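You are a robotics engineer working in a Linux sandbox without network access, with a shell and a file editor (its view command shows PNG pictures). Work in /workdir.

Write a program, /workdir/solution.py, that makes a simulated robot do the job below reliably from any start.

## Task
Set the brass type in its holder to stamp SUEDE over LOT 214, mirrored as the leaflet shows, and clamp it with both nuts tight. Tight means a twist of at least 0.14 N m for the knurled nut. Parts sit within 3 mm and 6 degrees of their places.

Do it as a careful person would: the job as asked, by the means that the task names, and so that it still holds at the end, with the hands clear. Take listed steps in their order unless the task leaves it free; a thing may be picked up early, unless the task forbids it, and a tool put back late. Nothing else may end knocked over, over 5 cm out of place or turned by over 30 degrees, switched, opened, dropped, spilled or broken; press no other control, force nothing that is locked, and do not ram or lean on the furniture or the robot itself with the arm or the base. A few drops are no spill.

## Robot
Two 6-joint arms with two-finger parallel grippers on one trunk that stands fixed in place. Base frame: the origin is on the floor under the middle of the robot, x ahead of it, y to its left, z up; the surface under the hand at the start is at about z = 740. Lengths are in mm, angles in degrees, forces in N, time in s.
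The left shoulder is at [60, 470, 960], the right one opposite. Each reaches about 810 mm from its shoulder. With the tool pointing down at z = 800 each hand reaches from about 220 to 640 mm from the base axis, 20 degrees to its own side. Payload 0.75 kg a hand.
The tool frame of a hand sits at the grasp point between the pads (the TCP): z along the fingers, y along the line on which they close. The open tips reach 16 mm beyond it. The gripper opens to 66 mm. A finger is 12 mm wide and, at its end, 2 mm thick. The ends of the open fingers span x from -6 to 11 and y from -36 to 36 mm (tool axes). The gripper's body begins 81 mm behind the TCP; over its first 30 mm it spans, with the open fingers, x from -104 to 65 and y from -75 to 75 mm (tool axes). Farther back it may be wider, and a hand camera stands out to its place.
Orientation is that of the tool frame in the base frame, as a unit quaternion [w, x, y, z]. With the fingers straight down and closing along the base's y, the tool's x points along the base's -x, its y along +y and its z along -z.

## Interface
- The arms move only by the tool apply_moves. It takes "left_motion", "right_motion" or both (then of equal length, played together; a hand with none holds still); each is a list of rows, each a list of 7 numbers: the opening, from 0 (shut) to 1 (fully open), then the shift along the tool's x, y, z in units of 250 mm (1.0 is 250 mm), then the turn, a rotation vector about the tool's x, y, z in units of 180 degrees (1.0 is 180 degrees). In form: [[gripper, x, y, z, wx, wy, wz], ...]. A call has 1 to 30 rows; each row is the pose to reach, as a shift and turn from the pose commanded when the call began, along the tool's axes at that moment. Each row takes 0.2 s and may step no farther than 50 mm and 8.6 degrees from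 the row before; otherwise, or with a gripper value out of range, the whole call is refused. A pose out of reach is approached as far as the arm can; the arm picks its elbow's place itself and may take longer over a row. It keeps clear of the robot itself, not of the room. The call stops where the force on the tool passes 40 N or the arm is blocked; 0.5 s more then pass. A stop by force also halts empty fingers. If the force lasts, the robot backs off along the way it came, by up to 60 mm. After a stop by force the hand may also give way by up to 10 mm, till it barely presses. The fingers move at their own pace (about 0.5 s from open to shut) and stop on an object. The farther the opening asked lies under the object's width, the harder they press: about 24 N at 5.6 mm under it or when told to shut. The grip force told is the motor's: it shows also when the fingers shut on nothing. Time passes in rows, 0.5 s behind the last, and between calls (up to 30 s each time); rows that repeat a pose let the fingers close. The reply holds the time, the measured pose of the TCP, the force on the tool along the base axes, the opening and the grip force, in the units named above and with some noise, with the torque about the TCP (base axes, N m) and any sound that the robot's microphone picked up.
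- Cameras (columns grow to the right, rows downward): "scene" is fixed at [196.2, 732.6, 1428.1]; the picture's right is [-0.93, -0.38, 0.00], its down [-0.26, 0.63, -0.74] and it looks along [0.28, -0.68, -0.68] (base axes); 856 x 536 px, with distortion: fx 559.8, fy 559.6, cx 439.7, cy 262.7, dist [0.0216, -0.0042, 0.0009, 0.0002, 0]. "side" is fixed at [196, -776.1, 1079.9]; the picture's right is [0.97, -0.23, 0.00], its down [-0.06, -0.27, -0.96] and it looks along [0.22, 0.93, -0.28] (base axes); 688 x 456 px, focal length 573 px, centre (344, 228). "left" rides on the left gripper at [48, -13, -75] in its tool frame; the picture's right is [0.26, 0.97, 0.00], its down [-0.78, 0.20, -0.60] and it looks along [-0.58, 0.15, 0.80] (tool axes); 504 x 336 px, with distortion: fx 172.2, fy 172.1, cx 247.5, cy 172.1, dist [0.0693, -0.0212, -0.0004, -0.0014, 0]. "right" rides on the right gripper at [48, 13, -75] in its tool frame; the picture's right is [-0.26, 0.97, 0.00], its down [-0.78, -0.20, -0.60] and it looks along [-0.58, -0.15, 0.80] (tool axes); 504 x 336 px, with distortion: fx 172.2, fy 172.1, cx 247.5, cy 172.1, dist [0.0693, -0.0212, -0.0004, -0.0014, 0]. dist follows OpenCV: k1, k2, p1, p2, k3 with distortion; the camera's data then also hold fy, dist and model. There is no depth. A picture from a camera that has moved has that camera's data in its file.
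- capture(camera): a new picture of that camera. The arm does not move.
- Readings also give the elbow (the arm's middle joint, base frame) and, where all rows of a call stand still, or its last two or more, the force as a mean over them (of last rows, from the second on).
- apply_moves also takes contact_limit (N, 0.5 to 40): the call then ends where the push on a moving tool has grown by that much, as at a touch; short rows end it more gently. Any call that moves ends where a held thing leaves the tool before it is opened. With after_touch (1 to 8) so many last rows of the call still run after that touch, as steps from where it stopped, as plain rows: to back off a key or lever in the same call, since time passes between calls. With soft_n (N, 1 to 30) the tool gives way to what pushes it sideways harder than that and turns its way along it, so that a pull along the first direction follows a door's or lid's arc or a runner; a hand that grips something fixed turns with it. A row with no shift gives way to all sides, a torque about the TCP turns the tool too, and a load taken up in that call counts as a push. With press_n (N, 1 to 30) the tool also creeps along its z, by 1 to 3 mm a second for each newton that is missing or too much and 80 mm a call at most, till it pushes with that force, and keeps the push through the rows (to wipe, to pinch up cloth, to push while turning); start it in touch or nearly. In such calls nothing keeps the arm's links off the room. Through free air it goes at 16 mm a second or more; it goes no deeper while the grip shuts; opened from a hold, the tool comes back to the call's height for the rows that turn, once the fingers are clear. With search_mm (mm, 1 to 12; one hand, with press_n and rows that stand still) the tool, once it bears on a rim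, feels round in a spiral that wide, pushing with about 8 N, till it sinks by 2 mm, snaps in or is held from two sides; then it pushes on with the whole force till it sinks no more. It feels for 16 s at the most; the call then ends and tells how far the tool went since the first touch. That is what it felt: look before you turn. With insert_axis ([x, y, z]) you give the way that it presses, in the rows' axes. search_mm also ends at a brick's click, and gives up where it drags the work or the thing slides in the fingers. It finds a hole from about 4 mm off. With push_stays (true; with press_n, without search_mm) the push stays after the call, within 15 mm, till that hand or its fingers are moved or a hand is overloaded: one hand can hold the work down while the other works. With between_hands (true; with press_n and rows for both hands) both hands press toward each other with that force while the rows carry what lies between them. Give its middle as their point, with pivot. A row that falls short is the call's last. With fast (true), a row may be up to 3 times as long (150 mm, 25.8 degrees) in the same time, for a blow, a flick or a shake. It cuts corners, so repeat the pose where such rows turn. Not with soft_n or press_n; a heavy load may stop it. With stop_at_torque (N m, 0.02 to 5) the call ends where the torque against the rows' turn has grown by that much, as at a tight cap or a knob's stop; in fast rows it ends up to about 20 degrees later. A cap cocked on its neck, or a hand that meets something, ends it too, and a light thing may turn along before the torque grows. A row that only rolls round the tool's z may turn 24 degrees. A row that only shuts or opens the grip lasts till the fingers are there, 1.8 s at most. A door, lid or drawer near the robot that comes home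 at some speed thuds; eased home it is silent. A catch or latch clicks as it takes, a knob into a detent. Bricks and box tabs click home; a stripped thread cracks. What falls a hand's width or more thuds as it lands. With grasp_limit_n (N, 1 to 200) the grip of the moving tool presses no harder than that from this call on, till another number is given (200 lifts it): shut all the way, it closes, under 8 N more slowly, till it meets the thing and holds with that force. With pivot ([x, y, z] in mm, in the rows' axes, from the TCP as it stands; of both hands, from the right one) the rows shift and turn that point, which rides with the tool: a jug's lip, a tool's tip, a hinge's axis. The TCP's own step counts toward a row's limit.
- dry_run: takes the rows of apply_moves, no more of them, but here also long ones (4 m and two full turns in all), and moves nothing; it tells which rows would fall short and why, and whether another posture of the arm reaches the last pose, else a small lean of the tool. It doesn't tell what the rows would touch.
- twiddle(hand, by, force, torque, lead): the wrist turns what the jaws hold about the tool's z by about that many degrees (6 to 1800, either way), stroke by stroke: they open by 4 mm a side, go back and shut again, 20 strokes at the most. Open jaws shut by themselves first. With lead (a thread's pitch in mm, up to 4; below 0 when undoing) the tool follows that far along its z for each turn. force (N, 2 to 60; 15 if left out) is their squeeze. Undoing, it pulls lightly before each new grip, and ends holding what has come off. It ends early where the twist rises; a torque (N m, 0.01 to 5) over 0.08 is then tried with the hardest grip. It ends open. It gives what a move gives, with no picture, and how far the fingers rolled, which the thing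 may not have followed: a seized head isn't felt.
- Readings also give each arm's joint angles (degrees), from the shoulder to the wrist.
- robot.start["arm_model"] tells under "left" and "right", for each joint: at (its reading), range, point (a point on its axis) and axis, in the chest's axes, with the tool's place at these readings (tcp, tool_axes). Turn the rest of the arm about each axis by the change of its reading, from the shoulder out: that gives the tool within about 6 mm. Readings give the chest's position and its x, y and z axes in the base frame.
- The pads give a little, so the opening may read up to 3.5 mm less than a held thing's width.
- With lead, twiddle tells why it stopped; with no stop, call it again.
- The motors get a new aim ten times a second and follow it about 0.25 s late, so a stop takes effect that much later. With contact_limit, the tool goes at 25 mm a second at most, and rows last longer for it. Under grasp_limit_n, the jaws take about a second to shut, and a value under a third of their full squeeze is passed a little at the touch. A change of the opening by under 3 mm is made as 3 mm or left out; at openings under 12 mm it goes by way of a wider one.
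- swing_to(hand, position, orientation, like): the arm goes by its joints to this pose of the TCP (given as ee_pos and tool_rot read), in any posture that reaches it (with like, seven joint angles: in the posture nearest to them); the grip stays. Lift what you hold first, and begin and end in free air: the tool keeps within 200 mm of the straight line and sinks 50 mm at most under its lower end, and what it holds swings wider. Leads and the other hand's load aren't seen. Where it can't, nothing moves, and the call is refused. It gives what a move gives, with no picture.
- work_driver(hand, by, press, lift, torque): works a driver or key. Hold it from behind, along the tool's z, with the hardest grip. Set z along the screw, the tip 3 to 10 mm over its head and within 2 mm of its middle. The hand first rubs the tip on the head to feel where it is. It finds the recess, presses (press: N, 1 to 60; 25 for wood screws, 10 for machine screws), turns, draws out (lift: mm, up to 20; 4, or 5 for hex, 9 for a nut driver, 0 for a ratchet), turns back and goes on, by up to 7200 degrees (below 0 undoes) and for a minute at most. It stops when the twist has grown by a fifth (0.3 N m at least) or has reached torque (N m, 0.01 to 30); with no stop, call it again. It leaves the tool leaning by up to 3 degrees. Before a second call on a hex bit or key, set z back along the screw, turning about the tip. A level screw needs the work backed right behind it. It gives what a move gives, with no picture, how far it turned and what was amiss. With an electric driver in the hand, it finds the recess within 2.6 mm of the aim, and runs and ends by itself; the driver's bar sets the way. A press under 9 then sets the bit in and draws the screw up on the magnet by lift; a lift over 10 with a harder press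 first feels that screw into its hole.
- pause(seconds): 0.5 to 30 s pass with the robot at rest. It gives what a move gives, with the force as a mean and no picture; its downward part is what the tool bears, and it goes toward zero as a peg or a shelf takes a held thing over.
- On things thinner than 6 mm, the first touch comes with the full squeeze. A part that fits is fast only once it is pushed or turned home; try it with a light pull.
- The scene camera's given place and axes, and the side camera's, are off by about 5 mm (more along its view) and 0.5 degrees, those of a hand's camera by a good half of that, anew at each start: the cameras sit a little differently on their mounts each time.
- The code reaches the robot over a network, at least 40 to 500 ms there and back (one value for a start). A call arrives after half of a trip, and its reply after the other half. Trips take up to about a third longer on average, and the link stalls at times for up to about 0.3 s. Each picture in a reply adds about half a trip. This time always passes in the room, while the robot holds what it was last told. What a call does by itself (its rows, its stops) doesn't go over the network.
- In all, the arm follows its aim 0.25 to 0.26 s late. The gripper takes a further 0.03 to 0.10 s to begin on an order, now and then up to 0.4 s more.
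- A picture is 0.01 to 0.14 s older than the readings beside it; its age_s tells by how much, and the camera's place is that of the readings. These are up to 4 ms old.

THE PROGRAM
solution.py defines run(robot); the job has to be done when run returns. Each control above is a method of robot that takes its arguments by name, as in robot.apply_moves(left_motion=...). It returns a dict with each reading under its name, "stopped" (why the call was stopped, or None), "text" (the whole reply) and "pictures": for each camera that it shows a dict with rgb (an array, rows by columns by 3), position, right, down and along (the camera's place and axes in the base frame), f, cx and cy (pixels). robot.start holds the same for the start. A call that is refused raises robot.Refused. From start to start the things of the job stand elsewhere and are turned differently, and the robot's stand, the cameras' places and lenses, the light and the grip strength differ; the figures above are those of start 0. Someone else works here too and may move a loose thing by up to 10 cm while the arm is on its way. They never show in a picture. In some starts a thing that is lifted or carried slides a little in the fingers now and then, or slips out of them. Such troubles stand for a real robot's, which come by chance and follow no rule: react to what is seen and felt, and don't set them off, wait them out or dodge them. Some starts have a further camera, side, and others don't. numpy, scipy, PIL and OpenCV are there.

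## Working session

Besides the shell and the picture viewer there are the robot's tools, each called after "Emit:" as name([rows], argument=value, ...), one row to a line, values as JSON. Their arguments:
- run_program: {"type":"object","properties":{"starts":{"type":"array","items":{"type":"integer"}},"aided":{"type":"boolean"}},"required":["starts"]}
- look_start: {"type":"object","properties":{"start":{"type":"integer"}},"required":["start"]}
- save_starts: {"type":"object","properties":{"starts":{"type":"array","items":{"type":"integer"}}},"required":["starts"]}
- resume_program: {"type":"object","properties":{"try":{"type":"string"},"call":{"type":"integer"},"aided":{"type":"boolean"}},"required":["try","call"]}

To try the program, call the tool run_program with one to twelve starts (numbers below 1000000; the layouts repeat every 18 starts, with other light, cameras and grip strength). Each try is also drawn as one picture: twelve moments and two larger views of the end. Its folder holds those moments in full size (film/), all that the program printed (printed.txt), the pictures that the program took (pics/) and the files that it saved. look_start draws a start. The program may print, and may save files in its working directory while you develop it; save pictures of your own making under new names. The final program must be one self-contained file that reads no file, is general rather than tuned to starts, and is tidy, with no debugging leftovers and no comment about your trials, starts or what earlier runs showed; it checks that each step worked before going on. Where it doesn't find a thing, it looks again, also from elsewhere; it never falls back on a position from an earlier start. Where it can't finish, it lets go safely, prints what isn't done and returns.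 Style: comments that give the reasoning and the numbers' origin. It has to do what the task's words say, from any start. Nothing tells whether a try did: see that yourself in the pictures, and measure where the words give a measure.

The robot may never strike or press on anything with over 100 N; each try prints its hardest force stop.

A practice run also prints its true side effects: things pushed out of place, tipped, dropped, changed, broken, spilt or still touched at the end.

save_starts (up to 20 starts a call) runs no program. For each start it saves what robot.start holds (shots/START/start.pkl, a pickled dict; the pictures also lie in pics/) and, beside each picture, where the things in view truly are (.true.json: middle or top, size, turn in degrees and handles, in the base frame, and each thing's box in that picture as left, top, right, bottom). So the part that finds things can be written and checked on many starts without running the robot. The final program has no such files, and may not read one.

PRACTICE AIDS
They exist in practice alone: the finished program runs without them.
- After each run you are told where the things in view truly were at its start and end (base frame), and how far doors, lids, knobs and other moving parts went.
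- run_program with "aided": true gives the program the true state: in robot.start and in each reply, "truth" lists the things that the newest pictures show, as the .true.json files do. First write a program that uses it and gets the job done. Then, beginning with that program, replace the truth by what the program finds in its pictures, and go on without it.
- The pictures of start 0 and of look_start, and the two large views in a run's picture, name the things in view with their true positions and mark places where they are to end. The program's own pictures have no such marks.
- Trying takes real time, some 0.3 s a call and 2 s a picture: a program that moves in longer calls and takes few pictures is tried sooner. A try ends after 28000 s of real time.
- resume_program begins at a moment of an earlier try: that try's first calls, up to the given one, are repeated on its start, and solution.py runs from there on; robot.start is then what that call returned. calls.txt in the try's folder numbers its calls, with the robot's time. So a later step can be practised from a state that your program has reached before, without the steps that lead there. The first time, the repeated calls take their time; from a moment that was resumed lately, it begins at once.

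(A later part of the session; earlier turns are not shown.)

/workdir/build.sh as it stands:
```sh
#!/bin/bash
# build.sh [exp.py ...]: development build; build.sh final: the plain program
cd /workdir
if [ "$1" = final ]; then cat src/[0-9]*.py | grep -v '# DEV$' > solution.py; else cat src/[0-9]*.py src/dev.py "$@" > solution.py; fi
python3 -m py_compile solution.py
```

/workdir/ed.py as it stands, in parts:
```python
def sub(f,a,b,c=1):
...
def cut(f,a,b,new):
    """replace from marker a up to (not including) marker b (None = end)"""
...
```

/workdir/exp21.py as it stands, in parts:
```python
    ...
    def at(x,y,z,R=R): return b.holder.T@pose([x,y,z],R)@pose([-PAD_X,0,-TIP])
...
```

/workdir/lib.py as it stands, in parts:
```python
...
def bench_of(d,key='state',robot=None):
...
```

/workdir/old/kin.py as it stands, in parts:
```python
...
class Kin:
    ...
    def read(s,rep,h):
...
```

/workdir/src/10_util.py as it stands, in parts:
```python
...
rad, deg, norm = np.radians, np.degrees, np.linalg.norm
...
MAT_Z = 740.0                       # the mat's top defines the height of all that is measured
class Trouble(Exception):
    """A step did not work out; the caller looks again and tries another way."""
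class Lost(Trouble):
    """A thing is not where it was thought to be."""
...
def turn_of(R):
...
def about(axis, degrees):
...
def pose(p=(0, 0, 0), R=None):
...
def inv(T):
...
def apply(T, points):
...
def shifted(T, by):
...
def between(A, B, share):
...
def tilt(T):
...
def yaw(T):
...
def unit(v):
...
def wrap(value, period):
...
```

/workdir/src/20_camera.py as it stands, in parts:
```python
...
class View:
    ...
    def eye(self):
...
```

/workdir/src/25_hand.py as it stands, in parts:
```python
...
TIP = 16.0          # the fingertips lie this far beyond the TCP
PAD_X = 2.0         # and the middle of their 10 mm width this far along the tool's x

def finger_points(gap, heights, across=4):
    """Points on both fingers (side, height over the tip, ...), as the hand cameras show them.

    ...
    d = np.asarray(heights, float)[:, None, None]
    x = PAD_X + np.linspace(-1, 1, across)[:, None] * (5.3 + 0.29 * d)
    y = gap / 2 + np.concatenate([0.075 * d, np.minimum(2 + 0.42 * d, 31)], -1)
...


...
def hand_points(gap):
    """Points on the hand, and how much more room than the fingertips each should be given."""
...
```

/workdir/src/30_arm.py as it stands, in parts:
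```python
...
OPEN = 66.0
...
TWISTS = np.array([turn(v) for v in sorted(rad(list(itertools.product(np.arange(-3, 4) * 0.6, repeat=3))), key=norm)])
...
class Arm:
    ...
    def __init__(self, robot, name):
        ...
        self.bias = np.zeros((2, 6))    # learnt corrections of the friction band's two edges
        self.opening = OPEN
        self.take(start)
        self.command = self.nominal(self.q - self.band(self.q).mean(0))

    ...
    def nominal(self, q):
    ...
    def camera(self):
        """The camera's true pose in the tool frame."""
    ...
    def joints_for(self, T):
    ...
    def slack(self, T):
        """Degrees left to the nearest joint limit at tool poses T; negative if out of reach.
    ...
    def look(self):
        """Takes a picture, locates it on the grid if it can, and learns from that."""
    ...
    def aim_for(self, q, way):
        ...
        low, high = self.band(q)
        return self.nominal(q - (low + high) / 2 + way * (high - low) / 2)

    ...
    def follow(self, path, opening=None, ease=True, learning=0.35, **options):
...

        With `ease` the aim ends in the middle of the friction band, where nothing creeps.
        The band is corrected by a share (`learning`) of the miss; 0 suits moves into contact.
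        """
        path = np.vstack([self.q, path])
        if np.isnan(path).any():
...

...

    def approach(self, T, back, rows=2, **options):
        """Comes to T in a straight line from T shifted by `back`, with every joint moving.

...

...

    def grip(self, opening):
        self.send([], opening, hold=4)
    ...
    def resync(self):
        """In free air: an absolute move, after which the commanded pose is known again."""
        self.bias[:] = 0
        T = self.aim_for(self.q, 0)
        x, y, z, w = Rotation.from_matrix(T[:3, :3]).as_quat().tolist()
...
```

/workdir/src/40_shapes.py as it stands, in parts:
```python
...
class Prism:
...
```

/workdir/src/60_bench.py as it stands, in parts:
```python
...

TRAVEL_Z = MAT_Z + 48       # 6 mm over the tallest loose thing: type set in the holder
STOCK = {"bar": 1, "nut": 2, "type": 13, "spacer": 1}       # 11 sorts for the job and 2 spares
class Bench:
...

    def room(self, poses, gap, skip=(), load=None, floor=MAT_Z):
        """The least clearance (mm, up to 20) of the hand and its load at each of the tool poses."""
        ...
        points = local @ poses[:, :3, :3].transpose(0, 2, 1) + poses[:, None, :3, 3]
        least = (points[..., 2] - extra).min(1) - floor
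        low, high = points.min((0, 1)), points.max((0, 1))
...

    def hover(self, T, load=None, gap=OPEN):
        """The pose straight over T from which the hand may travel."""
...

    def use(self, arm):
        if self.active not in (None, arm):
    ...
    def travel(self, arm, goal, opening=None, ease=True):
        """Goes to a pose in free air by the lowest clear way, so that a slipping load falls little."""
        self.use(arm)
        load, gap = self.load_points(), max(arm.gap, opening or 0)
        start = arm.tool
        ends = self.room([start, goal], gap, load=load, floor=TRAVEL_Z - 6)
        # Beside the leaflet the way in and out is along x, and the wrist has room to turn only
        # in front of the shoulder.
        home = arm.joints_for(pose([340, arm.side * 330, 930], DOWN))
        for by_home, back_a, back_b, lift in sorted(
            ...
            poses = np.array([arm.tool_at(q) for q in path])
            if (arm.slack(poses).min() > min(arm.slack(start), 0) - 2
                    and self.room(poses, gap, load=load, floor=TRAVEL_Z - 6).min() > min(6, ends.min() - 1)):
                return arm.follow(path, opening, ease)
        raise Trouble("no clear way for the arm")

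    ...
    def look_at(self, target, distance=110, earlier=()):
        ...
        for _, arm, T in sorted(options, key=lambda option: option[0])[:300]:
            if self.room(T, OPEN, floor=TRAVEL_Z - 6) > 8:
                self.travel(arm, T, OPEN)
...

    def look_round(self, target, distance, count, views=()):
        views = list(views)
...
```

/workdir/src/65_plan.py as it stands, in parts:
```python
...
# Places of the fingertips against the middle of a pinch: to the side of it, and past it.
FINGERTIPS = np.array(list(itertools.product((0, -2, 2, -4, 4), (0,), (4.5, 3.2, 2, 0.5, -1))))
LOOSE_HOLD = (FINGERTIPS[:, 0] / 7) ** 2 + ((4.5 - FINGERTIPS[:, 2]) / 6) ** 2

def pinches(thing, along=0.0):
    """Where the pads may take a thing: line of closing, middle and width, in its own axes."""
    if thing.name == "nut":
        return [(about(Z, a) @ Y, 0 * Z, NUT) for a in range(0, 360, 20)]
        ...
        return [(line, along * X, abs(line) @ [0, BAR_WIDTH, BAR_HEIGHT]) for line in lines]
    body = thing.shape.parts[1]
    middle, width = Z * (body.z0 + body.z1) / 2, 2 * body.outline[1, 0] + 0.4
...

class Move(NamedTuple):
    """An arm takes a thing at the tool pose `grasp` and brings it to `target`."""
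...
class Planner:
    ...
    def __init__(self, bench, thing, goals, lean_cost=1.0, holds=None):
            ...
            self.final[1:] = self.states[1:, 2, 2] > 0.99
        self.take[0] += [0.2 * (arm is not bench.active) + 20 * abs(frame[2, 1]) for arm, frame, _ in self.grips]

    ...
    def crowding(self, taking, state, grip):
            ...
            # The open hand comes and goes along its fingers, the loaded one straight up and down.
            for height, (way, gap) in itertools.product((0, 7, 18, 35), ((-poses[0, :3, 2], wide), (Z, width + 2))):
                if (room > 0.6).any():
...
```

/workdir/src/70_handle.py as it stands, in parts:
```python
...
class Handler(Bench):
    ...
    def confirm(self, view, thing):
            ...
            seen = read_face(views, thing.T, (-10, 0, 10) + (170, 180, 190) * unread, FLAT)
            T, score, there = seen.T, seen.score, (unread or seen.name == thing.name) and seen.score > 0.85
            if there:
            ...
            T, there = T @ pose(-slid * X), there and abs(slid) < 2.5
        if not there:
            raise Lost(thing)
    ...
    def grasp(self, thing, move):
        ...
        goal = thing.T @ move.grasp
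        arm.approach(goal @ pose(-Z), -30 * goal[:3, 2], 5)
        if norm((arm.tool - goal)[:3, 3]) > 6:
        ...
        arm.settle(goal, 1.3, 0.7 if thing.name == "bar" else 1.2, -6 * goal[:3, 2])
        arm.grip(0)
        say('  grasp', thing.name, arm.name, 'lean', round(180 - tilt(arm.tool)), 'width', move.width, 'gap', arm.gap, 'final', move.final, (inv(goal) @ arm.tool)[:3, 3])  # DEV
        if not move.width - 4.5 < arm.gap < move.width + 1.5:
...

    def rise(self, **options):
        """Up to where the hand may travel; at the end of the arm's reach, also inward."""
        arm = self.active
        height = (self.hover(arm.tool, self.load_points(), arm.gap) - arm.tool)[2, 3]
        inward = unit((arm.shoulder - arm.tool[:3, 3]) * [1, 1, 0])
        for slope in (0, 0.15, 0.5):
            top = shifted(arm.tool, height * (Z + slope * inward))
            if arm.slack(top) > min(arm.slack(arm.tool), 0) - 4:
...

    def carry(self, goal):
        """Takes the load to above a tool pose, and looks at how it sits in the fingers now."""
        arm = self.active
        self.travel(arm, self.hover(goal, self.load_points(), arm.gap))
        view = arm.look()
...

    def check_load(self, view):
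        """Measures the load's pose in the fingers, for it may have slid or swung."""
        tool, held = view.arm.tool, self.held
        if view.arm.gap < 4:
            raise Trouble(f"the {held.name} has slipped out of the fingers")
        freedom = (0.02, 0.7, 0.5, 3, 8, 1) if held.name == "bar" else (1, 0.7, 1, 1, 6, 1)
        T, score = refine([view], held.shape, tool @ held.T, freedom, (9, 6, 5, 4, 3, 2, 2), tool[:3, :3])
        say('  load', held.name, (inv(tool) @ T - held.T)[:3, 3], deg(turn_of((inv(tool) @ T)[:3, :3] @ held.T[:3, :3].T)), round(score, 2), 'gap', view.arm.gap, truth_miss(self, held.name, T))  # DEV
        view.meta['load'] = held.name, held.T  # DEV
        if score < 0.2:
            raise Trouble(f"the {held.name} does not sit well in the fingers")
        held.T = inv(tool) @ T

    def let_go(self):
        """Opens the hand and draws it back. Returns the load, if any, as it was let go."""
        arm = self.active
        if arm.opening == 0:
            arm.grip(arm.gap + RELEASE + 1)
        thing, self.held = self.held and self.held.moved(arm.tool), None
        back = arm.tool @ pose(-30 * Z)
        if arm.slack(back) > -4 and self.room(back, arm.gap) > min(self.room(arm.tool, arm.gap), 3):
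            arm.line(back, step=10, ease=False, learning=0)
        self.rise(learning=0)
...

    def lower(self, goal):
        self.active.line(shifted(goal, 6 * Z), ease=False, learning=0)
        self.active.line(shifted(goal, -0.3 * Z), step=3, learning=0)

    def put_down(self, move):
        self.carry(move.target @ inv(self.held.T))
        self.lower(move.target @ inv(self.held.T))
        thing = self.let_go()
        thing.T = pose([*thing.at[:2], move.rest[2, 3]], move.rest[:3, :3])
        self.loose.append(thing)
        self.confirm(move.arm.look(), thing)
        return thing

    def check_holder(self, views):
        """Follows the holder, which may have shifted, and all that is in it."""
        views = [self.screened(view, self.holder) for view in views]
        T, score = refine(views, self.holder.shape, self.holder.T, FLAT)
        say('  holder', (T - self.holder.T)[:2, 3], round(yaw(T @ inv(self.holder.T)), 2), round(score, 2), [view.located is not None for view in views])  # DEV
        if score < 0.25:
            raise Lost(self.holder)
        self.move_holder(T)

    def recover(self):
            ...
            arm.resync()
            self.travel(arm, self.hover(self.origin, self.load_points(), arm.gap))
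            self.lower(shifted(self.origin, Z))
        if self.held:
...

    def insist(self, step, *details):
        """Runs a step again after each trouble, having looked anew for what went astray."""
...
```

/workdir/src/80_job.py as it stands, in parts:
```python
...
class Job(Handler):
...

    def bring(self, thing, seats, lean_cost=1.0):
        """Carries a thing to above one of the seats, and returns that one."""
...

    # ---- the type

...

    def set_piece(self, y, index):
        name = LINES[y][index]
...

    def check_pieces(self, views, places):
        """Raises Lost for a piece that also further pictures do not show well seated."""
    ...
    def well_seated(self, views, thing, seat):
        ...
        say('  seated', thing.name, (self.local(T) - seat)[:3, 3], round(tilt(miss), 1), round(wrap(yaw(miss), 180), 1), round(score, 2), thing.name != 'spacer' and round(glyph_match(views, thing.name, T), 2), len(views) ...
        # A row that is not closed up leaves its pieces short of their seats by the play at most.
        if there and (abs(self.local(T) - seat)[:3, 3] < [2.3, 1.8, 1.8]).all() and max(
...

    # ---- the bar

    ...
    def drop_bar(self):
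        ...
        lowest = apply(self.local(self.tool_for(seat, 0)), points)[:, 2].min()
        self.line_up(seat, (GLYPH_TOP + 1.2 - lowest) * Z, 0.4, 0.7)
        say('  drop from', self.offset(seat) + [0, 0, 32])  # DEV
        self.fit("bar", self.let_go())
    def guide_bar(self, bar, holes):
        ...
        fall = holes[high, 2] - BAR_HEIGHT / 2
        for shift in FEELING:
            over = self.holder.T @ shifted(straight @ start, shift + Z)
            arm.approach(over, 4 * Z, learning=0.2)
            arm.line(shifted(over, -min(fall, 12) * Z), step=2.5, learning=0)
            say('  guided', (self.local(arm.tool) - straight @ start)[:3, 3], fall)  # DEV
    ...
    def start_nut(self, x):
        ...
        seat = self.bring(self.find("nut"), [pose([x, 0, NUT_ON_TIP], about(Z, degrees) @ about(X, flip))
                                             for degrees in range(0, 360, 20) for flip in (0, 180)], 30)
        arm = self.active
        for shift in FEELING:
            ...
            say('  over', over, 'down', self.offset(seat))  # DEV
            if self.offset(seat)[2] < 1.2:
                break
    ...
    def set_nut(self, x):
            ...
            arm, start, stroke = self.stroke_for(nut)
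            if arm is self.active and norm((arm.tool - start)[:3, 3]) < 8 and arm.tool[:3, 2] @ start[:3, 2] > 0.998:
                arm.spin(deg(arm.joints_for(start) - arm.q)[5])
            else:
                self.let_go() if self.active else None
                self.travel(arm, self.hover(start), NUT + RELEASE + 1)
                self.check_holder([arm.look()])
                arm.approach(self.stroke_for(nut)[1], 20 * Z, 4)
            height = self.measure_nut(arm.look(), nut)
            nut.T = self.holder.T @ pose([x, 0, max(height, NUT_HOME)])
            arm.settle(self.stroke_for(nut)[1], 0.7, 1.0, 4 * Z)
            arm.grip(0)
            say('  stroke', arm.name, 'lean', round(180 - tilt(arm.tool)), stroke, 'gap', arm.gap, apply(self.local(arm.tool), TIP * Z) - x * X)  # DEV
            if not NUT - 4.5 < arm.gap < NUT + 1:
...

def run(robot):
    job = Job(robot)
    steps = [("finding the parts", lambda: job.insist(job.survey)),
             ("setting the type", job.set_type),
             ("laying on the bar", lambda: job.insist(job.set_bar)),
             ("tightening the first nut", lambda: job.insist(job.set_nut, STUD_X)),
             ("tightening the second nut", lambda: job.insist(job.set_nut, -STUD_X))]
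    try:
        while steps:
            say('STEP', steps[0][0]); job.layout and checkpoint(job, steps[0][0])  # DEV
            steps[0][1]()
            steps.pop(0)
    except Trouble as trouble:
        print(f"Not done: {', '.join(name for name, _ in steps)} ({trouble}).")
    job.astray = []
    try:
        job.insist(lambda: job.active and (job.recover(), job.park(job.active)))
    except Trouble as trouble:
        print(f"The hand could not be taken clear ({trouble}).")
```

```bash
cd /workdir && cp -r src old/src_c6 && cat > e1.py <<'E'
from ed import *
# ---- hand
sub('src/25_hand.py','PAD_X = 2.0         # and the middle of their 10 mm width this far along the tool\'s x','PAD_X = 3.3         # and the middle of their 11.5 mm width this far along the tool\'s x')
sub('src/25_hand.py','as the hand cameras show them.','as measured by touch and camera.')
sub('src/25_hand.py','x = PAD_X + np.linspace(-1, 1, across)[:, None] * (5.3 + 0.29 * d)','x = PAD_X - 0.04 * d + np.linspace(-1, 1, across)[:, None] * (5.75 + 0.29 * d)')
# ---- arm
sub('src/30_arm.py',"        self.opening = OPEN\n        self.take(start)","        self.trim = np.zeros(3)         # a further shift of the aim, learnt at one place\n        self.opening = OPEN\n        self.take(start)")
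sub('src/30_arm.py',"        return self.nominal(q - (low + high) / 2 + way * (high - low) / 2)","        return shifted(self.nominal(q - (low + high) / 2 + way * (high - low) / 2), self.trim)")
sub('src/30_arm.py','''        With `ease` the aim ends in the middle of the friction band, where nothing creeps.
        The band is corrected by a share (`learning`) of the miss; 0 suits moves into contact.
        """
''','''        With `ease` the aim ends in the middle of the friction band, where nothing creeps, but
        that last step jolts a stretched arm by millimetres. The band is corrected by a share
        (`learning`) of the miss; 0 suits moves into contact.
        """
        if learning:
            self.trim = np.zeros(3)
''')
cut('src/30_arm.py','    def approach(self','    def grip(self','''    def nudge(self, T, step=2.0):
        """A short, slow line that may end in contact."""
        self.line(T, step=step, ease=False, learning=0)

    def approach(self, T, back, learning=0, **options):
        """Comes to T in a straight line from T shifted by `back`, with every joint moving.

        A joint that stands still is anywhere in its friction band, but one that moves is at the
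        band's edge. So the tool also turns by a degree or two about the TCP on its way.
        """
        starts = np.tile(shifted(T, back), (len(TWISTS), 1, 1))
        starts[:, :3, :3] = TWISTS @ T[:3, :3]
        runs = deg(self.joints_for(T) - self.joints_for(starts))
        start = starts[np.argmax(np.nan_to_num(abs(runs) / [0.4, 0.5, 0.8, 0.8, 0.8, 0.8]).min(1).clip(0, 1))]
        shares = np.r_[0, np.linspace(0, 1, 5 + int(norm(back) / 10))]
        self.follow(np.vstack([self.line_path(self.tool, start, 12),
                               self.joints_for(np.array([between(start, T, s) for s in shares]))]),
                    ease=False, learning=learning, **options)

    def settle(self, T, back, sideways, height, against=0 * Z, **options):
        """Repeats a short approach, which scatters by about 0.7 mm, until the TCP is close to T's.

        The aim is trimmed by the mean miss. A miss along `against` is meant, and doesn't count.
        """
        for tries in range(14):
            self.approach(T, back, **options)
            miss = (self.tool - T)[:3, 3]
            miss -= against * (miss @ against)
            allowance = 1 + 0.2 * max(tries - 3, 0)
            if norm(miss[:2]) < sideways * allowance and abs(miss[2]) < height * allowance:
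                return
            if norm(miss) > 7:
                break
            self.trim = (self.trim - miss / (tries + 1.7)).clip(-3, 3)
        raise Trouble(f"the {self.name} arm does not get to its place")

''')
sub('src/30_arm.py',"        self.bias[:] = 0\n","        self.bias[:] = self.trim[:] = 0\n")
# ---- bench
sub('src/60_bench.py','TRAVEL_Z = MAT_Z + 48       # 6 mm over the tallest loose thing: type set in the holder','TRAVEL_Z = MAT_Z + 50       # 8 mm over the tallest thing: type set in the holder')
cut('src/60_bench.py','    def hover(self','    def use(self','''    def lowest(self, poses, gap):
        """The height of the lowest point of the hand and its load."""
        points = np.vstack([hand_points(gap)[0]] + ([self.load_points()] if self.held else []))
        return (poses[..., 2, :3] @ points.T).min(-1) + poses[..., 2, 3]

    def hover(self, T, gap=OPEN):
        """The pose straight over T from which the hand may travel."""
        return shifted(T, Z * max(TRAVEL_Z + 5 - self.lowest(T, gap), 0))

    def rise(self, **options):
        """Up to where the hand may travel; at the end of the arm's reach, also inward."""
        arm = self.active
        inward = unit((arm.shoulder - arm.tool[:3, 3]) * [1, 1, 0])
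        for _ in range(3):
            height = TRAVEL_Z + 5 - self.lowest(arm.tool, arm.gap)
            if height < 5:
                return
            tops = [shifted(arm.tool, height * (Z + slope * inward)) for slope in (0, 0.15, 0.5, 1)]
            arm.line(max(tops, key=lambda top: min(arm.slack(top) - min(arm.slack(arm.tool), 0), -4)), **options)
        raise Trouble(f"the {arm.name} hand does not come clear")

''')
cut('src/60_bench.py','''        self.use(arm)
        load, gap = self.load_points()''','        # Beside the leaflet the way','''        self.use(arm)
        self.rise()
        load, gap, start = self.load_points(), max(arm.gap, opening or 0), arm.tool
        ends = np.array([start, goal])
        margin = min(self.room(ends, gap, load=load).min() - 1, 8)
        floor = min(self.lowest(ends, gap).min() - 0.5, TRAVEL_Z)
''')
cut('src/60_bench.py','''            if (arm.slack(poses).min() > min(arm.slack(start), 0) - 2''','''        raise Trouble("no clear way''','''            if (arm.slack(poses).min() > min(arm.slack(start), 0) - 2 and self.lowest(poses, gap).min() > floor
                    and self.room(poses, gap, load=load).min() > margin):
                return arm.follow(path, opening, ease)
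''')
sub('src/60_bench.py','def room(self, poses, gap, skip=(), load=None, floor=MAT_Z):','def room(self, poses, gap, skip=(), load=None):')
sub('src/60_bench.py','least = (points[..., 2] - extra).min(1) - floor','least = (points[..., 2] - extra).min(1) - MAT_Z')
cut('src/60_bench.py','''            if self.room(T, OPEN, floor=TRAVEL_Z - 6) > 8:''','    def look_round','''            if self.lowest(T, OPEN) > TRAVEL_Z + 5 and self.room(T, OPEN) > 9:
                self.travel(arm, T, OPEN)
                return arm.look()
        if distance > 400:
            raise Trouble("no place to look from")
        return self.look_at(target, 1.3 * distance, earlier)

''')
# ---- planner
cut('src/65_plan.py','FINGERTIPS = ','\n\ndef pinches','''FINGERTIPS = np.array(list(itertools.product(PAD_X / 2 * np.arange(-3, 4), (0,), (4.5, 3.2, 2, 0.5, -1))))
LOOSE_HOLD = (FINGERTIPS[:, 0] / 8) ** 2 + ((4.5 - FINGERTIPS[:, 2]) / 6) ** 2
''')
cut('src/65_plan.py','    body = thing.shape.parts[1]','class Move','''    (foot, body), top = thing.shape.parts, 10 if thing.name == "spacer" else FACE
    middle, width = Z * (body.z0 + body.z1) / 2, 2 * body.outline[1, 0] + 0.4
    holds = [(Y, middle, BODY), (X, middle, width)]
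    if tilt(thing.T) > 60:
        holds.append((Z, Z * (foot.z0 + top) / 2, top - foot.z0))
    return [(s * axis, middle, size) for axis, middle, size in holds for s in (1, -1)]


def from_above(line):
    """The tool's axes for closing along a line, with the fingers as steep as they can be."""
    side = X if abs(line[2]) == 1 else unit(np.cross(Z, line))
    return np.array([side, line, np.cross(side, line)]).T


''')
sub('src/65_plan.py',"        self.take[0] += [0.2 * (arm is not bench.active) + 20 * abs(frame[2, 1]) for arm, frame, _ in self.grips]",
"""        # Pads that are askew on the bar, or on a piece's face, are a last resort.
        self.take += np.minimum(20 * abs(self.frames[:, 2, 1]), 9)
        self.take[0] += [0.2 * (arm is not bench.active) for arm, _, _ in self.grips]""")
sub('src/65_plan.py','((-poses[0, :3, 2], wide), (Z, width + 2))','((-poses[0, :3, 2], wide), (Z, width - 1))')
# ---- handling
cut('src/70_handle.py','            T, score, there = seen.T','        if not there:','''            T, there = seen.T, seen.score > 0.85 if unread else seen.score > 0.8 and seen.name == thing.name
            score = seen.score  # DEV
            if there:
                thing.name, thing.shape = seen.name, seen.shape
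        else:
            # From one start alone, the outline may lock onto a neighbouring parallel edge.
            steps = (0,) if thing.name == "bar" else (0, -7, 7)
            fits = [refine(views, thing.shape, shifted(thing.T, [x, y, 0]),
                           FLAT if level else (3, 3, 0.3, 2, 2, 6), axes=np.eye(3))
                    for x, y in itertools.product(steps, repeat=2)]
            T, score = max(fits, key=lambda fit: fit[1] - 0.005 * norm((fit[0] - thing.T)[:3, 3]))
            there = score > 0.58 or (score > 0.25 and looks_like(views, Thing(thing.name, T, thing.shape)))
        say('  confirm', thing.name, (T - thing.T)[:3, 3], round(score, 2), there, truth_miss(self, thing.name, T))  # DEV
        if thing.name == "bar":         # this one view hardly shows where it lies lengthwise
            slid = (inv(thing.T) @ T)[0, 3]
            T, there = T @ pose(-slid * X), there and abs(slid) < 2.5
''')
cut('src/70_handle.py','        arm.approach(goal @ pose(-Z)','        arm.grip(0)','''        arm.approach(goal @ pose(-2 * Z), -30 * goal[:3, 2], learning=0.5)
        if norm((arm.tool - goal)[:3, 3]) > 8:
            raise Lost(thing)
        arm.settle(goal, -6 * goal[:3, 2], 1.2, 0.7 if thing.name == "bar" else 1.2)
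''')
cut('src/70_handle.py','    def rise(self','    def carry','')
sub('src/70_handle.py','self.travel(arm, self.hover(goal, self.load_points(), arm.gap))','self.travel(arm, self.hover(goal, arm.gap))')
cut('src/70_handle.py','    def check_load','    def let_go','''    def check_load(self, view):
        """Measures the load's place in the fingers. This view shows little of its depth or tilt,
        so a load that has clearly slid has to be put back and taken anew."""
        tool, held = view.arm.tool, self.held
        if view.arm.gap < 4:
            raise Trouble(f"the {held.name} has slipped out of the fingers")
        bar = held.name == "bar"
        freedom = (0.02, 0.7, 0.5, 3, 8, 1) if bar else (1, 0.7, 0.3, 0.5, 0.3, 0.5)
        across = unit(np.cross(tool[:3, 1], view.eye - apply(tool, held.at)))
        fits = [refine([view], held.shape, shifted(tool @ held.T, shift * across), freedom,
                       (9, 6, 5, 4, 3, 2, 2) if bar else (6, 5, 4, 3, 2, 2), tool[:3, :3])
                for shift in ((0,) if bar else (0, -4, 4))]
        T, score = max(fits, key=lambda fit: fit[1] + 0.15 * (fit is fits[0]))
        say('  load', held.name, (inv(tool) @ T - held.T)[:3, 3], deg(turn_of((inv(tool) @ T)[:3, :3] @ held.T[:3, :3].T)), np.array([f[1] for f in fits]), 'gap', view.arm.gap, truth_miss(self, held.name, T))  # DEV
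        view.meta['load'] = held.name, held.T  # DEV
        if score < 0.25 or norm((T - tool @ held.T)[:3, 3]) > 3:
            raise Trouble(f"the {held.name} has slid in the fingers")
        held.T = inv(tool) @ T

''')
sub('src/70_handle.py','''        arm = self.active
        if arm.opening == 0:
            arm.grip''','''        arm = self.active
        if not arm:
            return None
        if arm.opening == 0:
            arm.grip''')
sub('src/70_handle.py','arm.line(back, step=10, ease=False, learning=0)','arm.nudge(back, 10)')
cut('src/70_handle.py','    def lower(self','    def check_holder','''    def lower(self, goal):
        """Sets the load down, aiming a little too low so that it surely touches."""
        arm = self.active
        arm.approach(shifted(goal, -1.5 * Z), 12 * Z)
        if (arm.tool - goal)[2, 3] > 1.5:
            arm.nudge(shifted(arm.tool, -3 * Z))

    def put_down(self, move):
        self.carry(move.target @ inv(self.held.T))
        self.lower(move.target @ inv(self.held.T))
        thing = self.let_go()
        # If it was tipped, it has fallen over the edge on which it stood.
        heights = thing.corners[:, 2]
        edge = thing.shape.corners[heights < heights.min() + 3].mean(0)
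        xy = (apply(thing.T, edge) - move.rest[:3, :3] @ edge)[:2]
        thing.T = pose([*xy, move.rest[2, 3]], move.rest[:3, :3])
        self.loose.append(thing)
        self.confirm(move.arm.look(), thing)
        return thing

''')
sub('src/70_handle.py','''            self.travel(arm, self.hover(self.origin, self.load_points(), arm.gap))
            self.lower(shifted(self.origin, Z))''','''            self.travel(arm, self.hover(self.origin, arm.gap))
            self.lower(shifted(self.origin, Z))''')
# ---- job
cut('src/80_job.py','    def bring(self','    # ---- the type','''    def bring(self, thing, goals, aside=0, lean_cost=1.0):
        """Carries a thing to above one of the goals, or to that far aside; returns that goal."""
        if thing.name in SYMMETRIC:
            goals = [goal @ pose(R=about(Z, half)) for goal in goals for half in (0, 180)]
        goal = self.local(self.fetch(thing, [self.holder.T @ goal for goal in goals], lean_cost).target)
        self.check_holder([self.carry(self.tool_for(goal, aside))])
        return goal

    def look_over(self, seat, shift):
        """A last look at load and holder from nearly the final posture, where the arm's errors
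        are the same."""
        arm = self.active
        goal = self.tool_for(seat, shift)
        arm.approach(goal, Z * max((arm.tool - goal)[2, 3] - 4, 7), learning=0.5)
        view = arm.look()
        self.check_load(view)
        self.check_holder([view])

''')
cut('src/80_job.py','    def set_piece(self','    def check_pieces','''    def clear_holder(self, y, index):
        """Takes off what has fallen onto the holder, and what stands in the row after a gap."""
        for thing in filter(None, (self.at_place((y, later)) for later in range(index, len(LINES[y])))):
            self.fitted.remove(thing)
            self.loose.append(thing)
        while strays := [thing for thing in self.loose
                         if thing.name != "bar" and self.holder.beside(thing.at[:2]) < 0]:
            self.put_down(self.fetch(min(strays, key=lambda thing: self.local(thing.T)[0, 3]), []))

    def set_piece(self, y, index):
        """A piece comes down 6 mm clear of its neighbour and is then slid up to it. The last one
        has no such room: it closes up the row while over the rim, and slides down the neighbour."""
        self.clear_holder(y, index)
        name, seat, outward = LINES[y][index], self.seat_of(y, index), np.sign(y) * Y
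        last = index == len(LINES[y]) - 1
        short = index and (self.local(self.at_place((y, index - 1)).T) - self.seat_of(y, index - 1))[0, 3]
        clear = (min(short, 0) - 6) * X
        goal = self.bring(self.find(name), [shifted(seat, 4.5 * Z if last else clear + X)], clear if last else -X)
        seat, arm = pose(seat[:3, 3], goal[:3, :3]), self.active
        along = self.holder.T[:3, 0] * last
        down = along / 3 - Z

        for tries, across in enumerate(2 * (0.1, 0.7, -0.5, 0.1, 1.3, -1.1)):
            if tries % 3 == 0:
                self.look_over(seat, clear + (POCKET_DEPTH + 4) * Z)
            shift = across * outward + ((0.7 + 0.3 * tries) * X if last else clear)
            over = self.tool_for(seat, shift + (POCKET_DEPTH + 2) * Z)
            arm.settle(over, -6 * down, 0.6 if last else 0.8, 1.2, against=along)
            start = self.offset(seat)  # DEV
            arm.nudge(shifted(over, 8 * down))
            say('  over', start, 'down', self.offset(seat), 'trim', arm.trim)  # DEV
            if self.offset(seat)[2] < POCKET_DEPTH - 2.5:
                break
        else:
            raise Trouble(f"the {name} does not go into its pocket")
        # Onto the floor, up to its neighbour, and out to the wall to leave the bar the most room.
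        for depth in (1.5, 3.5):
            arm.nudge(self.tool_for(seat, 1.5 * X + 2 * outward - depth * Z))
            say('  slid', self.offset(seat))  # DEV
            if self.offset(seat)[2] < 1.5:
                break
        short = min(self.offset(seat)[0], 0)
        self.fit((y, index), self.let_go()).T = self.holder.T @ shifted(seat, short * X)
        for earlier in range(index):
            thing = self.at_place((y, earlier))
            thing.T = pose(apply(self.holder.T, self.seat_of(y, earlier)[:3, 3]), thing.T[:3, :3])
        self.check_pieces([arm.look()], [(y, index)])

''')
cut('src/80_job.py','        # A row that is not closed up','    # ---- the bar','''        # Until its row is closed up, a piece may stand some way short of its seat.
        if there and (abs((self.local(T) - seat)[:3, 3] + 3 * X) < [5.5, 1.8, 1.8]).all() and max(
                tilt(miss), abs(wrap(yaw(miss), 180))) < 5:
            thing.T = T
            return True
        return False

    def set_next_piece(self):
        """True when none is lacking and pictures from three sides show them all well seated."""
        places = [(y, index) for y, names in LINES.items() for index in range(len(names))]
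        for place in places:
            if not self.at_place(place):
                say('PIECE', LINES[place[0]][place[1]]); checkpoint(self, f'piece{places.index(place)}')  # DEV
                self.set_piece(*place)
                return False
        self.check_pieces(self.look_round(self.holder.at, 120, 3), places)
        return True

    def set_type(self):
        if not any(self.insist(self.set_next_piece) for _ in range(40)):
            raise Trouble("the type does not stay in its place")

''')
cut('src/80_job.py','        self.line_up(seat, (GLYPH_TOP','        say(\'  drop from','''        height = (GLYPH_TOP + 1.2 - lowest) * Z
        self.look_over(seat, height + 2 * Z)
        arm.settle(self.tool_for(seat, height), 6 * Z, 0.4, 0.7, hold=12)       # hold: let it creep first
''')
sub('src/80_job.py','''            arm.approach(over, 4 * Z, learning=0.2)
            arm.line(shifted(over, -min(fall, 12) * Z), step=2.5, learning=0)''','''            arm.approach(over, 4 * Z)
            arm.nudge(shifted(over, -min(fall, 12) * Z))''')
sub('src/80_job.py','for flip in (0, 180)], 30)','for flip in (0, 180)],\n                          lean_cost=30)')
cut('src/80_job.py','''        for shift in FEELING:
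            self.line_up''','''            if self.offset(seat)[2] < 1.2''','''        for tries, shift in enumerate(FEELING):
            if tries % 3 == 0:
                self.look_over(seat, 6 * Z)
            arm.settle(self.tool_for(seat, shift + 4 * Z), 6 * Z, 0.4, 0.9)
            over = self.offset(seat)  # DEV
            arm.nudge(self.tool_for(seat, shift - 2 * Z))
            say('  over', over, 'down', self.offset(seat))  # DEV
''')
cut('src/80_job.py','''            if arm is self.active and norm((arm.tool - start)''','''            arm.grip(0)
            say('  stroke''','''            if arm is self.active and norm((arm.tool - start)[:3, 3]) < 8 and arm.tool[:3, 2] @ start[:3, 2] > 0.998:
                arm.nudge(shifted(arm.tool, 5 * Z), 3)
                arm.spin(deg(arm.joints_for(start) - arm.q)[5])
            else:
                self.let_go()
                self.travel(arm, self.hover(start), NUT + RELEASE + 1)
                self.check_holder([arm.look()])
                arm.approach(shifted(self.stroke_for(nut)[1], 4 * Z), 16 * Z, learning=0.5)
            height = self.measure_nut(arm.look(), nut)
            nut.T = self.holder.T @ pose([x, 0, max(height, NUT_HOME)])
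            arm.settle(self.stroke_for(nut)[1], 5 * Z, 0.7, 0.9, hold=6)
''')
cut('src/80_job.py','def run(robot):',None,'''def run(robot):
    job = Job(robot)
    steps = [("finding the parts", lambda: job.insist(job.survey)),
             ("setting the type", job.set_type),
             ("laying on the bar", lambda: job.insist(job.set_bar)),
             ("tightening the first nut", lambda: job.insist(job.set_nut, STUD_X)),
             ("tightening the second nut", lambda: job.insist(job.set_nut, -STUD_X))]
    try:
        while steps:
            say('STEP', steps[0][0]); job.layout and checkpoint(job, steps[0][0])  # DEV
            steps[0][1]()
            steps.pop(0)
    except Trouble as trouble:
        print(f"Not done: {', '.join(name for name, _ in steps)} ({trouble}).")
    job.astray.clear()
    try:
        job.insist(job.stand_back)
    except Trouble as trouble:
        print(f"The hand could not be taken clear ({trouble}).")
''')
sub('src/70_handle.py','    def insist(self','''    def stand_back(self):
        self.recover()
        self.use(None)

    def insist(self''')
E
python3 e1.py && grep -n "floor=\|load_points()\|line_up" src/*.py; ./build.sh && cat m41.py summ.py
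```

```text
src/60_bench.py:71:        points = np.vstack([hand_points(gap)[0]] + ([self.load_points()] if self.held else []))
src/60_bench.py:108:        load, gap, start = self.load_points(), max(arm.gap, opening or 0), arm.tool
src/80_job.py:194:        points = np.vstack([finger_points(arm.gap + RELEASE, [0]).reshape(-1, 3), self.load_points()])
exec(open('/workdir/lib.py').read())
d,V=load('036_start2',0,0); b=bench_of(d,'setting the type')
b.loose=[t for t in b.loose if norm(t.at[:2]-[369,-188])>60]
for yw in (0,30,60,90,120,150,180,210,240,270,300,330):
    t=Thing('type',resting(BLANKS[19],X,[369,-188],MAT_Z,yw),BLANKS[19]); b.loose.append(t)
    m=Planner(b,t,[]).first_move(); b.loose.pop()
    F=apply(m.grasp,finger_points(16,range(0,24,2)).reshape(-1,3)); F=F[abs(F[:,0])<9.5]
    print(yw,m.arm.name,'lean',round(180-tilt(t.T@m.grasp)),'tip',apply(m.grasp,[PAD_X,0,TIP]),'tool x',m.grasp[:3,0],'to foot',round(F[:,2].min()+5.2,1),m.final)
import sys,re,glob,os
import numpy as np
def summ(d):
    L=open(d+'/say.txt').read().splitlines() if os.path.exists(d+'/say.txt') else []
    pr=open(d+'/printed.txt').read().strip()
    print('==',os.path.basename(d),L[-1].split(']')[0]+']' if L else '',pr[:300])
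    step=''
    for i,l in enumerate(L):
        if 'STEP' in l or 'PIECE' in l: step=l.split('] ')[1]
        if 'TROUBLE' in l: print('  ',step[5:22],'|',l[:170])
        if 'Traceback' in l: print('\n'.join(L[i:][-7:]))
        if '  bar [' in l and len([x for x in L[:i] if '  bar [' in x]): print('  ',l[:110])
        if 'twists [' in l: print('  ',re.sub(' +',' ',l)[-70:])
    def col(key,pat):
        return [float(m.group(1)) for l in L if key in l for m in [re.search(pat,l)] if m]
    f=lambda v:f'{min(v):.2f}' if v else '-'
    print('   min scores: load',f(col('  load ',r'\] ([-\d.]+) gap')),'holder',f(col('  holder ',r' ([-\d.]+) \[(?:True|False)')),
          'nut',f(col('  nut [',r'\] ([-\d.]+)(?: true|\s*$)')),'| grasps',sum('  grasp ' in l for l in L),'overs',sum('  over ' in l for l in L),'strokes',sum('  stroke ' in l for l in L))
for a in sys.argv[1:]:
    for d in sorted(glob.glob(f'runs/{a}*'),key=lambda s:int(s.split('start')[1])): summ(d)
```

```bash
cd /workdir && sed -i "s/r'\\\\\] (\[-\\\\d.\]+) gap'/r'\\\\[([\\\\d.]+)[\\\\d. ]*\\\\] gap'/" summ.py && grep -n "min scores" summ.py | cut -c1-120; sed -n '/def bench_of/,$p' lib.py; cat > m45.py <<'E'
exec(open('/workdir/lib.py').read())
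rng=np.random.default_rng(int(sys.argv[1]))
for run in sys.argv[2:]:
    d,V=load(run,0,0); b=bench_of(d,'setting the type'); bad=0; n=0; t0=time.time()
    pieces=[t for t in b.loose if t.kind in('type','spacer')]
    while n<14:
        src=pieces[rng.integers(len(pieces))]; xy=src.at[:2]+(about(Z,rng.uniform(0,360))@X)[:2]*rng.uniform(20,90)
        name='spacer' if src.kind=='spacer' else 'type'; sh=SHAPES['spacer'] if name=='spacer' else BLANKS[rng.choice([12,15,17,19,22])]
        k=rng.choice(4,p=[.1,.4,.4,.1]); ins=b.layout.inside_board(xy)
        if -14<ins<10 or b.holder.beside(xy)<14: continue
        t=Thing(name,resting(sh,resting_ups(sh)[k],xy,BOARD_TOP if ins>0 else MAT_Z,rng.uniform(0,360)),sh)
        keep=list(b.loose); b.loose.remove(src); near=min((o.distance(apply(t.T,sh.marks[:,:3])).min(),o.name) for o in b.obstacles() if o.name!='board')
        if near[0]>0 and (xy>b.layout.low).all():
            n+=1; b.loose.append(t)
            try: P=Planner(b,t,[]); m=P.first_move(); ch=P.best_chain()
            except Trouble: bad+=1; print('  no way',xy.round(),'up',k,'yaw',round(yaw(t.T)),'near',round(near[0]),near[1],'w',np.ptp(sh.corners[:,0]).round(),'checked',len(P.checked),'reach',np.isfinite(Planner(b,t,[]).take[0]).sum())
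        b.loose=keep
    print(run,bad,'of',n,round(time.time()-t0),'s')
E
(python3 m45.py 0 036_start1 036_start2 > a.txt & python3 m45.py 1 036_start5 035_start7 035_start4 > b.txt; wait); cat a.txt b.txt
```

```text
17:    print('   min scores: load',f(col('  load ',r'\[([\d.]+)[\d. ]*\] gap')),'holder',f(col('  holder ',r' ([-\d.]+) 
def bench_of(d,key='state',robot=None):
    s=d['dump'][key]
    class R: start=d['log'][0][2]
    b=Job(robot or R)
    for a,f,si in zip(b.arms,s['fits'],s['sight']): a.fit=f.copy(); a.sightings=list(si)
    L=b.layout=Layout.__new__(Layout); L.__dict__.update(s['layout']); L.fixtures=[thing_of(t) for t in L.fixtures]
    L.leaflet=L.fixtures[0]; L.boards=[t for t in L.fixtures if t.name=='board']
    b.holder,b.rest=(thing_of(s[k]) for k in ('holder','rest'))
    b.loose=[thing_of(t) for t in s['loose']]; b.fitted=[thing_of(t) for t in s['fitted']]
    return b
  no way [682. 324.] up 1 yaw 152 near 12 leaflet w 12.0 checked 23 reach 7
036_start1 1 of 14 11 s
  no way [ 576. -280.] up 1 yaw 149 near 24 leaflet w 17.0 checked 88 reach 36
036_start2 1 of 14 19 s
036_start5 0 of 14 18 s
035_start7 0 of 14 17 s
035_start4 0 of 14 8 s
```

Emit:
run_program(starts=[0,2,5,17], aided=true)

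```text
start 0: the program ran to its end; ended at 4129 s after 1742 calls; force stops 0; side effects: none; picture: runs/039_start0/film.png
truly, at the start (base frame, mm): type holder middle [375.0, 50.0, 759.0], turned -8.0 degrees; brass type middle [342.0, -41.0, 753.0], turned 138.0 degrees; brass type middle [538.0, 245.0, 753.0], turned 177.0 degrees; brass type middle [587.0, -142.0, 753.0], turned -11.0 degrees; brass type middle [541.0, 339.0, 753.0], turned -7.0 degrees; brass type middle [281.0, 394.0, 753.0], turned -89.0 degrees; brass type middle [315.0, -152.0, 753.0], turned -3.0 degrees; brass type middle [329.0, 293.0, 753.0], turned 4.0 degrees; brass type middle [521.0, -95.0, 753.0], turned -120.0 degrees; spacer block middle [484.0, 307.0, 750.0], turned -131.0 degrees; brass type middle [308.0, 201.0, 753.0], turned -166.0 degrees; brass type middle [512.0, -155.0, 753.0], turned 16.0 degrees; brass type middle [363.0, 155.0, 753.0], turned 41.0 degrees; clamp bar middle [535.0, 70.0, 758.0], turned -90.0 degrees; knurled nut middle [467.0, 413.0, 751.0], turned -118.0 degrees; knurled nut middle [388.0, -304.0, 744.0], turned 95.0 degrees
truly, at the end (base frame, mm): type holder middle [376.0, 51.0, 759.0], turned -9.0 degrees; brass type middle [421.0, 67.0, 769.0], turned -9.0 degrees; brass type middle [400.0, 70.0, 769.0], turned -9.0 degrees; brass type middle [380.0, 73.0, 769.0], turned -9.0 degrees; brass type middle [359.0, 76.0, 769.0], turned -9.0 degrees; brass type middle [339.0, 79.0, 769.0], turned -9.0 degrees; brass type middle [417.0, 28.0, 769.0], turned -9.0 degrees; brass type middle [401.0, 30.0, 769.0], turned -9.0 degrees; brass type middle [384.0, 33.0, 769.0], turned -9.0 degrees; spacer block middle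 [371.0, 35.0, 766.0], turned -9.0 degrees; brass type middle [359.0, 36.0, 769.0], turned -9.0 degrees; brass type middle [346.0, 38.0, 769.0], turned -9.0 degrees; brass type middle [332.0, 41.0, 769.0], turned -9.0 degrees; clamp bar middle [377.0, 54.0, 767.0], turned -8.0 degrees; knurled nut middle [457.0, 42.0, 774.0], turned 167.0 degrees; knurled nut middle [295.0, 66.0, 774.0], turned 27.0 degrees

start 2: the program ran to its end; ended at 1628 s after 748 calls; force stops 0; side effects: none; picture: runs/039_start2/film.png
truly, at the start (base frame, mm): type holder middle [416.0, 55.0, 759.0], turned -87.0 degrees; brass type middle [317.0, 94.0, 753.0], turned 88.0 degrees; brass type middle [326.0, 284.0, 753.0], turned -43.0 degrees; brass type middle [573.0, -206.0, 750.0], turned -70.0 degrees; brass type middle [551.0, 295.0, 753.0], turned -49.0 degrees; brass type middle [332.0, -24.0, 753.0], turned -29.0 degrees; brass type middle [323.0, -154.0, 753.0], turned -93.0 degrees; brass type middle [549.0, 416.0, 753.0], turned -75.0 degrees; brass type middle [374.0, -101.0, 753.0], turned -100.0 degrees; spacer block middle [632.0, 249.0, 750.0], turned -25.0 degrees; brass type middle [308.0, 378.0, 753.0], turned -71.0 degrees; brass type middle [352.0, -293.0, 753.0], turned -128.0 degrees; brass type middle [545.0, -105.0, 763.0], turned 113.0 degrees; clamp bar middle [534.0, 104.0, 758.0], turned -83.0 degrees; knurled nut middle [293.0, 147.0, 744.0], turned -79.0 degrees; knurled nut middle [313.0, 36.0, 744.0], turned 11.0 degrees
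truly, at the end (base frame, mm): type holder middle [416.0, 55.0, 759.0], turned -87.0 degrees; brass type middle [441.0, 15.0, 769.0], turned -87.0 degrees; brass type middle [440.0, 35.0, 769.0], turned -87.0 degrees; brass type middle [437.0, 97.0, 769.0], turned -87.0 degrees; brass type middle [438.0, 76.0, 769.0], turned -87.0 degrees; brass type middle [439.0, 56.0, 769.0], turned -87.0 degrees; brass type middle [402.0, 10.0, 769.0], turned -87.0 degrees; brass type middle [401.0, 27.0, 769.0], turned -87.0 degrees; brass type middle [400.0, 44.0, 769.0], turned -87.0 degrees; spacer block middle [400.0, 56.0, 766.0], turned -87.0 degrees; brass type middle [399.0, 68.0, 769.0], turned -87.0 degrees; brass type middle [398.0, 82.0, 769.0], turned 93.0 degrees; brass type middle [398.0, 97.0, 769.0], turned -86.0 degrees; clamp bar middle [420.0, 55.0, 767.0], turned -87.0 degrees; knurled nut middle [415.0, 137.0, 774.0], turned 138.0 degrees; knurled nut middle [423.0, -27.0, 774.0], turned -92.0 degrees

start 5: the program ran to its end; ended at 967 s after 418 calls; force stops 2, the hardest at 40 N; side effects: none; picture: runs/039_start5/film.png
truly, at the start (base frame, mm): type holder middle [490.0, 15.0, 759.0], turned -89.0 degrees; brass type middle [356.0, -193.0, 753.0], turned 36.0 degrees; brass type middle [382.0, 117.0, 753.0], turned -136.0 degrees; brass type middle [487.0, -373.0, 750.0], turned 158.0 degrees; brass type middle [646.0, 319.0, 753.0], turned 124.0 degrees; brass type middle [335.0, 186.0, 753.0], turned 106.0 degrees; brass type middle [442.0, -176.0, 763.0], turned 153.0 degrees; brass type middle [452.0, 196.0, 763.0], turned -104.0 degrees; brass type middle [363.0, 71.0, 753.0], turned -174.0 degrees;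 spacer block middle [439.0, 357.0, 760.0], turned -102.0 degrees; brass type middle [361.0, 321.0, 753.0], turned -54.0 degrees; brass type middle [605.0, -229.0, 753.0], turned 36.0 degrees; brass type middle [417.0, -35.0, 753.0], turned 153.0 degrees; clamp bar middle [591.0, 34.0, 758.0], turned -84.0 degrees; knurled nut middle [603.0, 242.0, 744.0], turned 145.0 degrees; knurled nut middle [580.0, -165.0, 744.0], turned 101.0 degrees
truly, at the end (base frame, mm): type holder middle [490.0, 15.0, 759.0], turned -89.0 degrees; brass type middle [513.0, -27.0, 769.0], turned -89.0 degrees; brass type middle [513.0, -6.0, 769.0], turned -89.0 degrees; brass type middle [512.0, 56.0, 769.0], turned -89.0 degrees; brass type middle [512.0, 35.0, 769.0], turned -89.0 degrees; brass type middle [513.0, 14.0, 769.0], turned -89.0 degrees; brass type middle [474.0, -29.0, 769.0], turned -89.0 degrees; brass type middle [474.0, -13.0, 769.0], turned 91.0 degrees; brass type middle [473.0, 4.0, 769.0], turned -89.0 degrees; spacer block middle [439.0, 357.0, 760.0], turned -102.0 degrees; brass type middle [361.0, 321.0, 753.0], turned -54.0 degrees; brass type middle [605.0, -229.0, 753.0], turned 36.0 degrees; brass type middle [417.0, -35.0, 753.0], turned 153.0 degrees; clamp bar middle [591.0, 34.0, 758.0], turned -84.0 degrees; knurled nut middle [603.0, 242.0, 744.0], turned 145.0 degrees; knurled nut middle [580.0, -165.0, 744.0], turned 101.0 degrees
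Not done: setting the type, laying on the bar, tightening the first nut, tightening the second nut (no way was found to move the spacer).

start 17: the program ran to its end; ended at 1610 s after 716 calls; force stops 0; side effects: none; picture: runs/039_start17/film.png
truly, at the start (base frame, mm): type holder middle [501.0, 83.0, 759.0], turned 92.0 degrees; brass type middle [421.0, -212.0, 753.0], turned -98.0 degrees; brass type middle [623.0, 258.0, 756.0], turned -142.0 degrees; brass type middle [444.0, -150.0, 753.0], turned -114.0 degrees; brass type middle [422.0, 343.0, 753.0], turned 55.0 degrees; brass type middle [530.0, 373.0, 763.0], turned 89.0 degrees; brass type middle [581.0, -44.0, 753.0], turned 170.0 degrees; brass type middle [388.0, 58.0, 753.0], turned 156.0 degrees; brass type middle [416.0, -73.0, 753.0], turned -92.0 degrees; spacer block middle [567.0, 433.0, 760.0], turned -104.0 degrees; brass type middle [579.0, 94.0, 753.0], turned -14.0 degrees; brass type middle [485.0, -56.0, 753.0], turned 88.0 degrees; brass type middle [594.0, -283.0, 763.0], turned 156.0 degrees; clamp bar middle [657.0, 73.0, 758.0], turned -93.0 degrees; knurled nut middle [712.0, 344.0, 744.0], turned -157.0 degrees; knurled nut middle [402.0, -154.0, 744.0], turned 98.0 degrees
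truly, at the end (base frame, mm): type holder middle [501.0, 83.0, 759.0], turned 92.0 degrees; brass type middle [477.0, 124.0, 769.0], turned 92.0 degrees; brass type middle [477.0, 104.0, 769.0], turned 92.0 degrees; brass type middle [480.0, 42.0, 769.0], turned 92.0 degrees; brass type middle [479.0, 62.0, 769.0], turned 92.0 degrees; brass type middle [478.0, 83.0, 769.0], turned 92.0 degrees; brass type middle [516.0, 126.0, 769.0], turned 91.0 degrees; brass type middle [517.0, 110.0, 769.0], turned -89.0 degrees; brass type middle [517.0, 93.0, 769.0], turned 92.0 degrees; spacer block middle [518.0, 80.0, 766.0], turned 92.0 degrees; brass type middle [518.0, 68.0, 769.0], turned 92.0 degrees; brass type middle [518.0, 54.0, 769.0], turned 92.0 degrees; brass type middle [412.0, -33.0, 753.0], turned 120.0 degrees; clamp bar middle [657.0, 73.0, 758.0], turned -93.0 degrees; knurled nut middle [762.0, 398.0, 744.0], turned -163.0 degrees; knurled nut middle [402.0, -154.0, 744.0], turned 98.0 degrees
Not done: setting the type, laying on the bar, tightening the first nut, tightening the second nut (no clear way for the arm).
```

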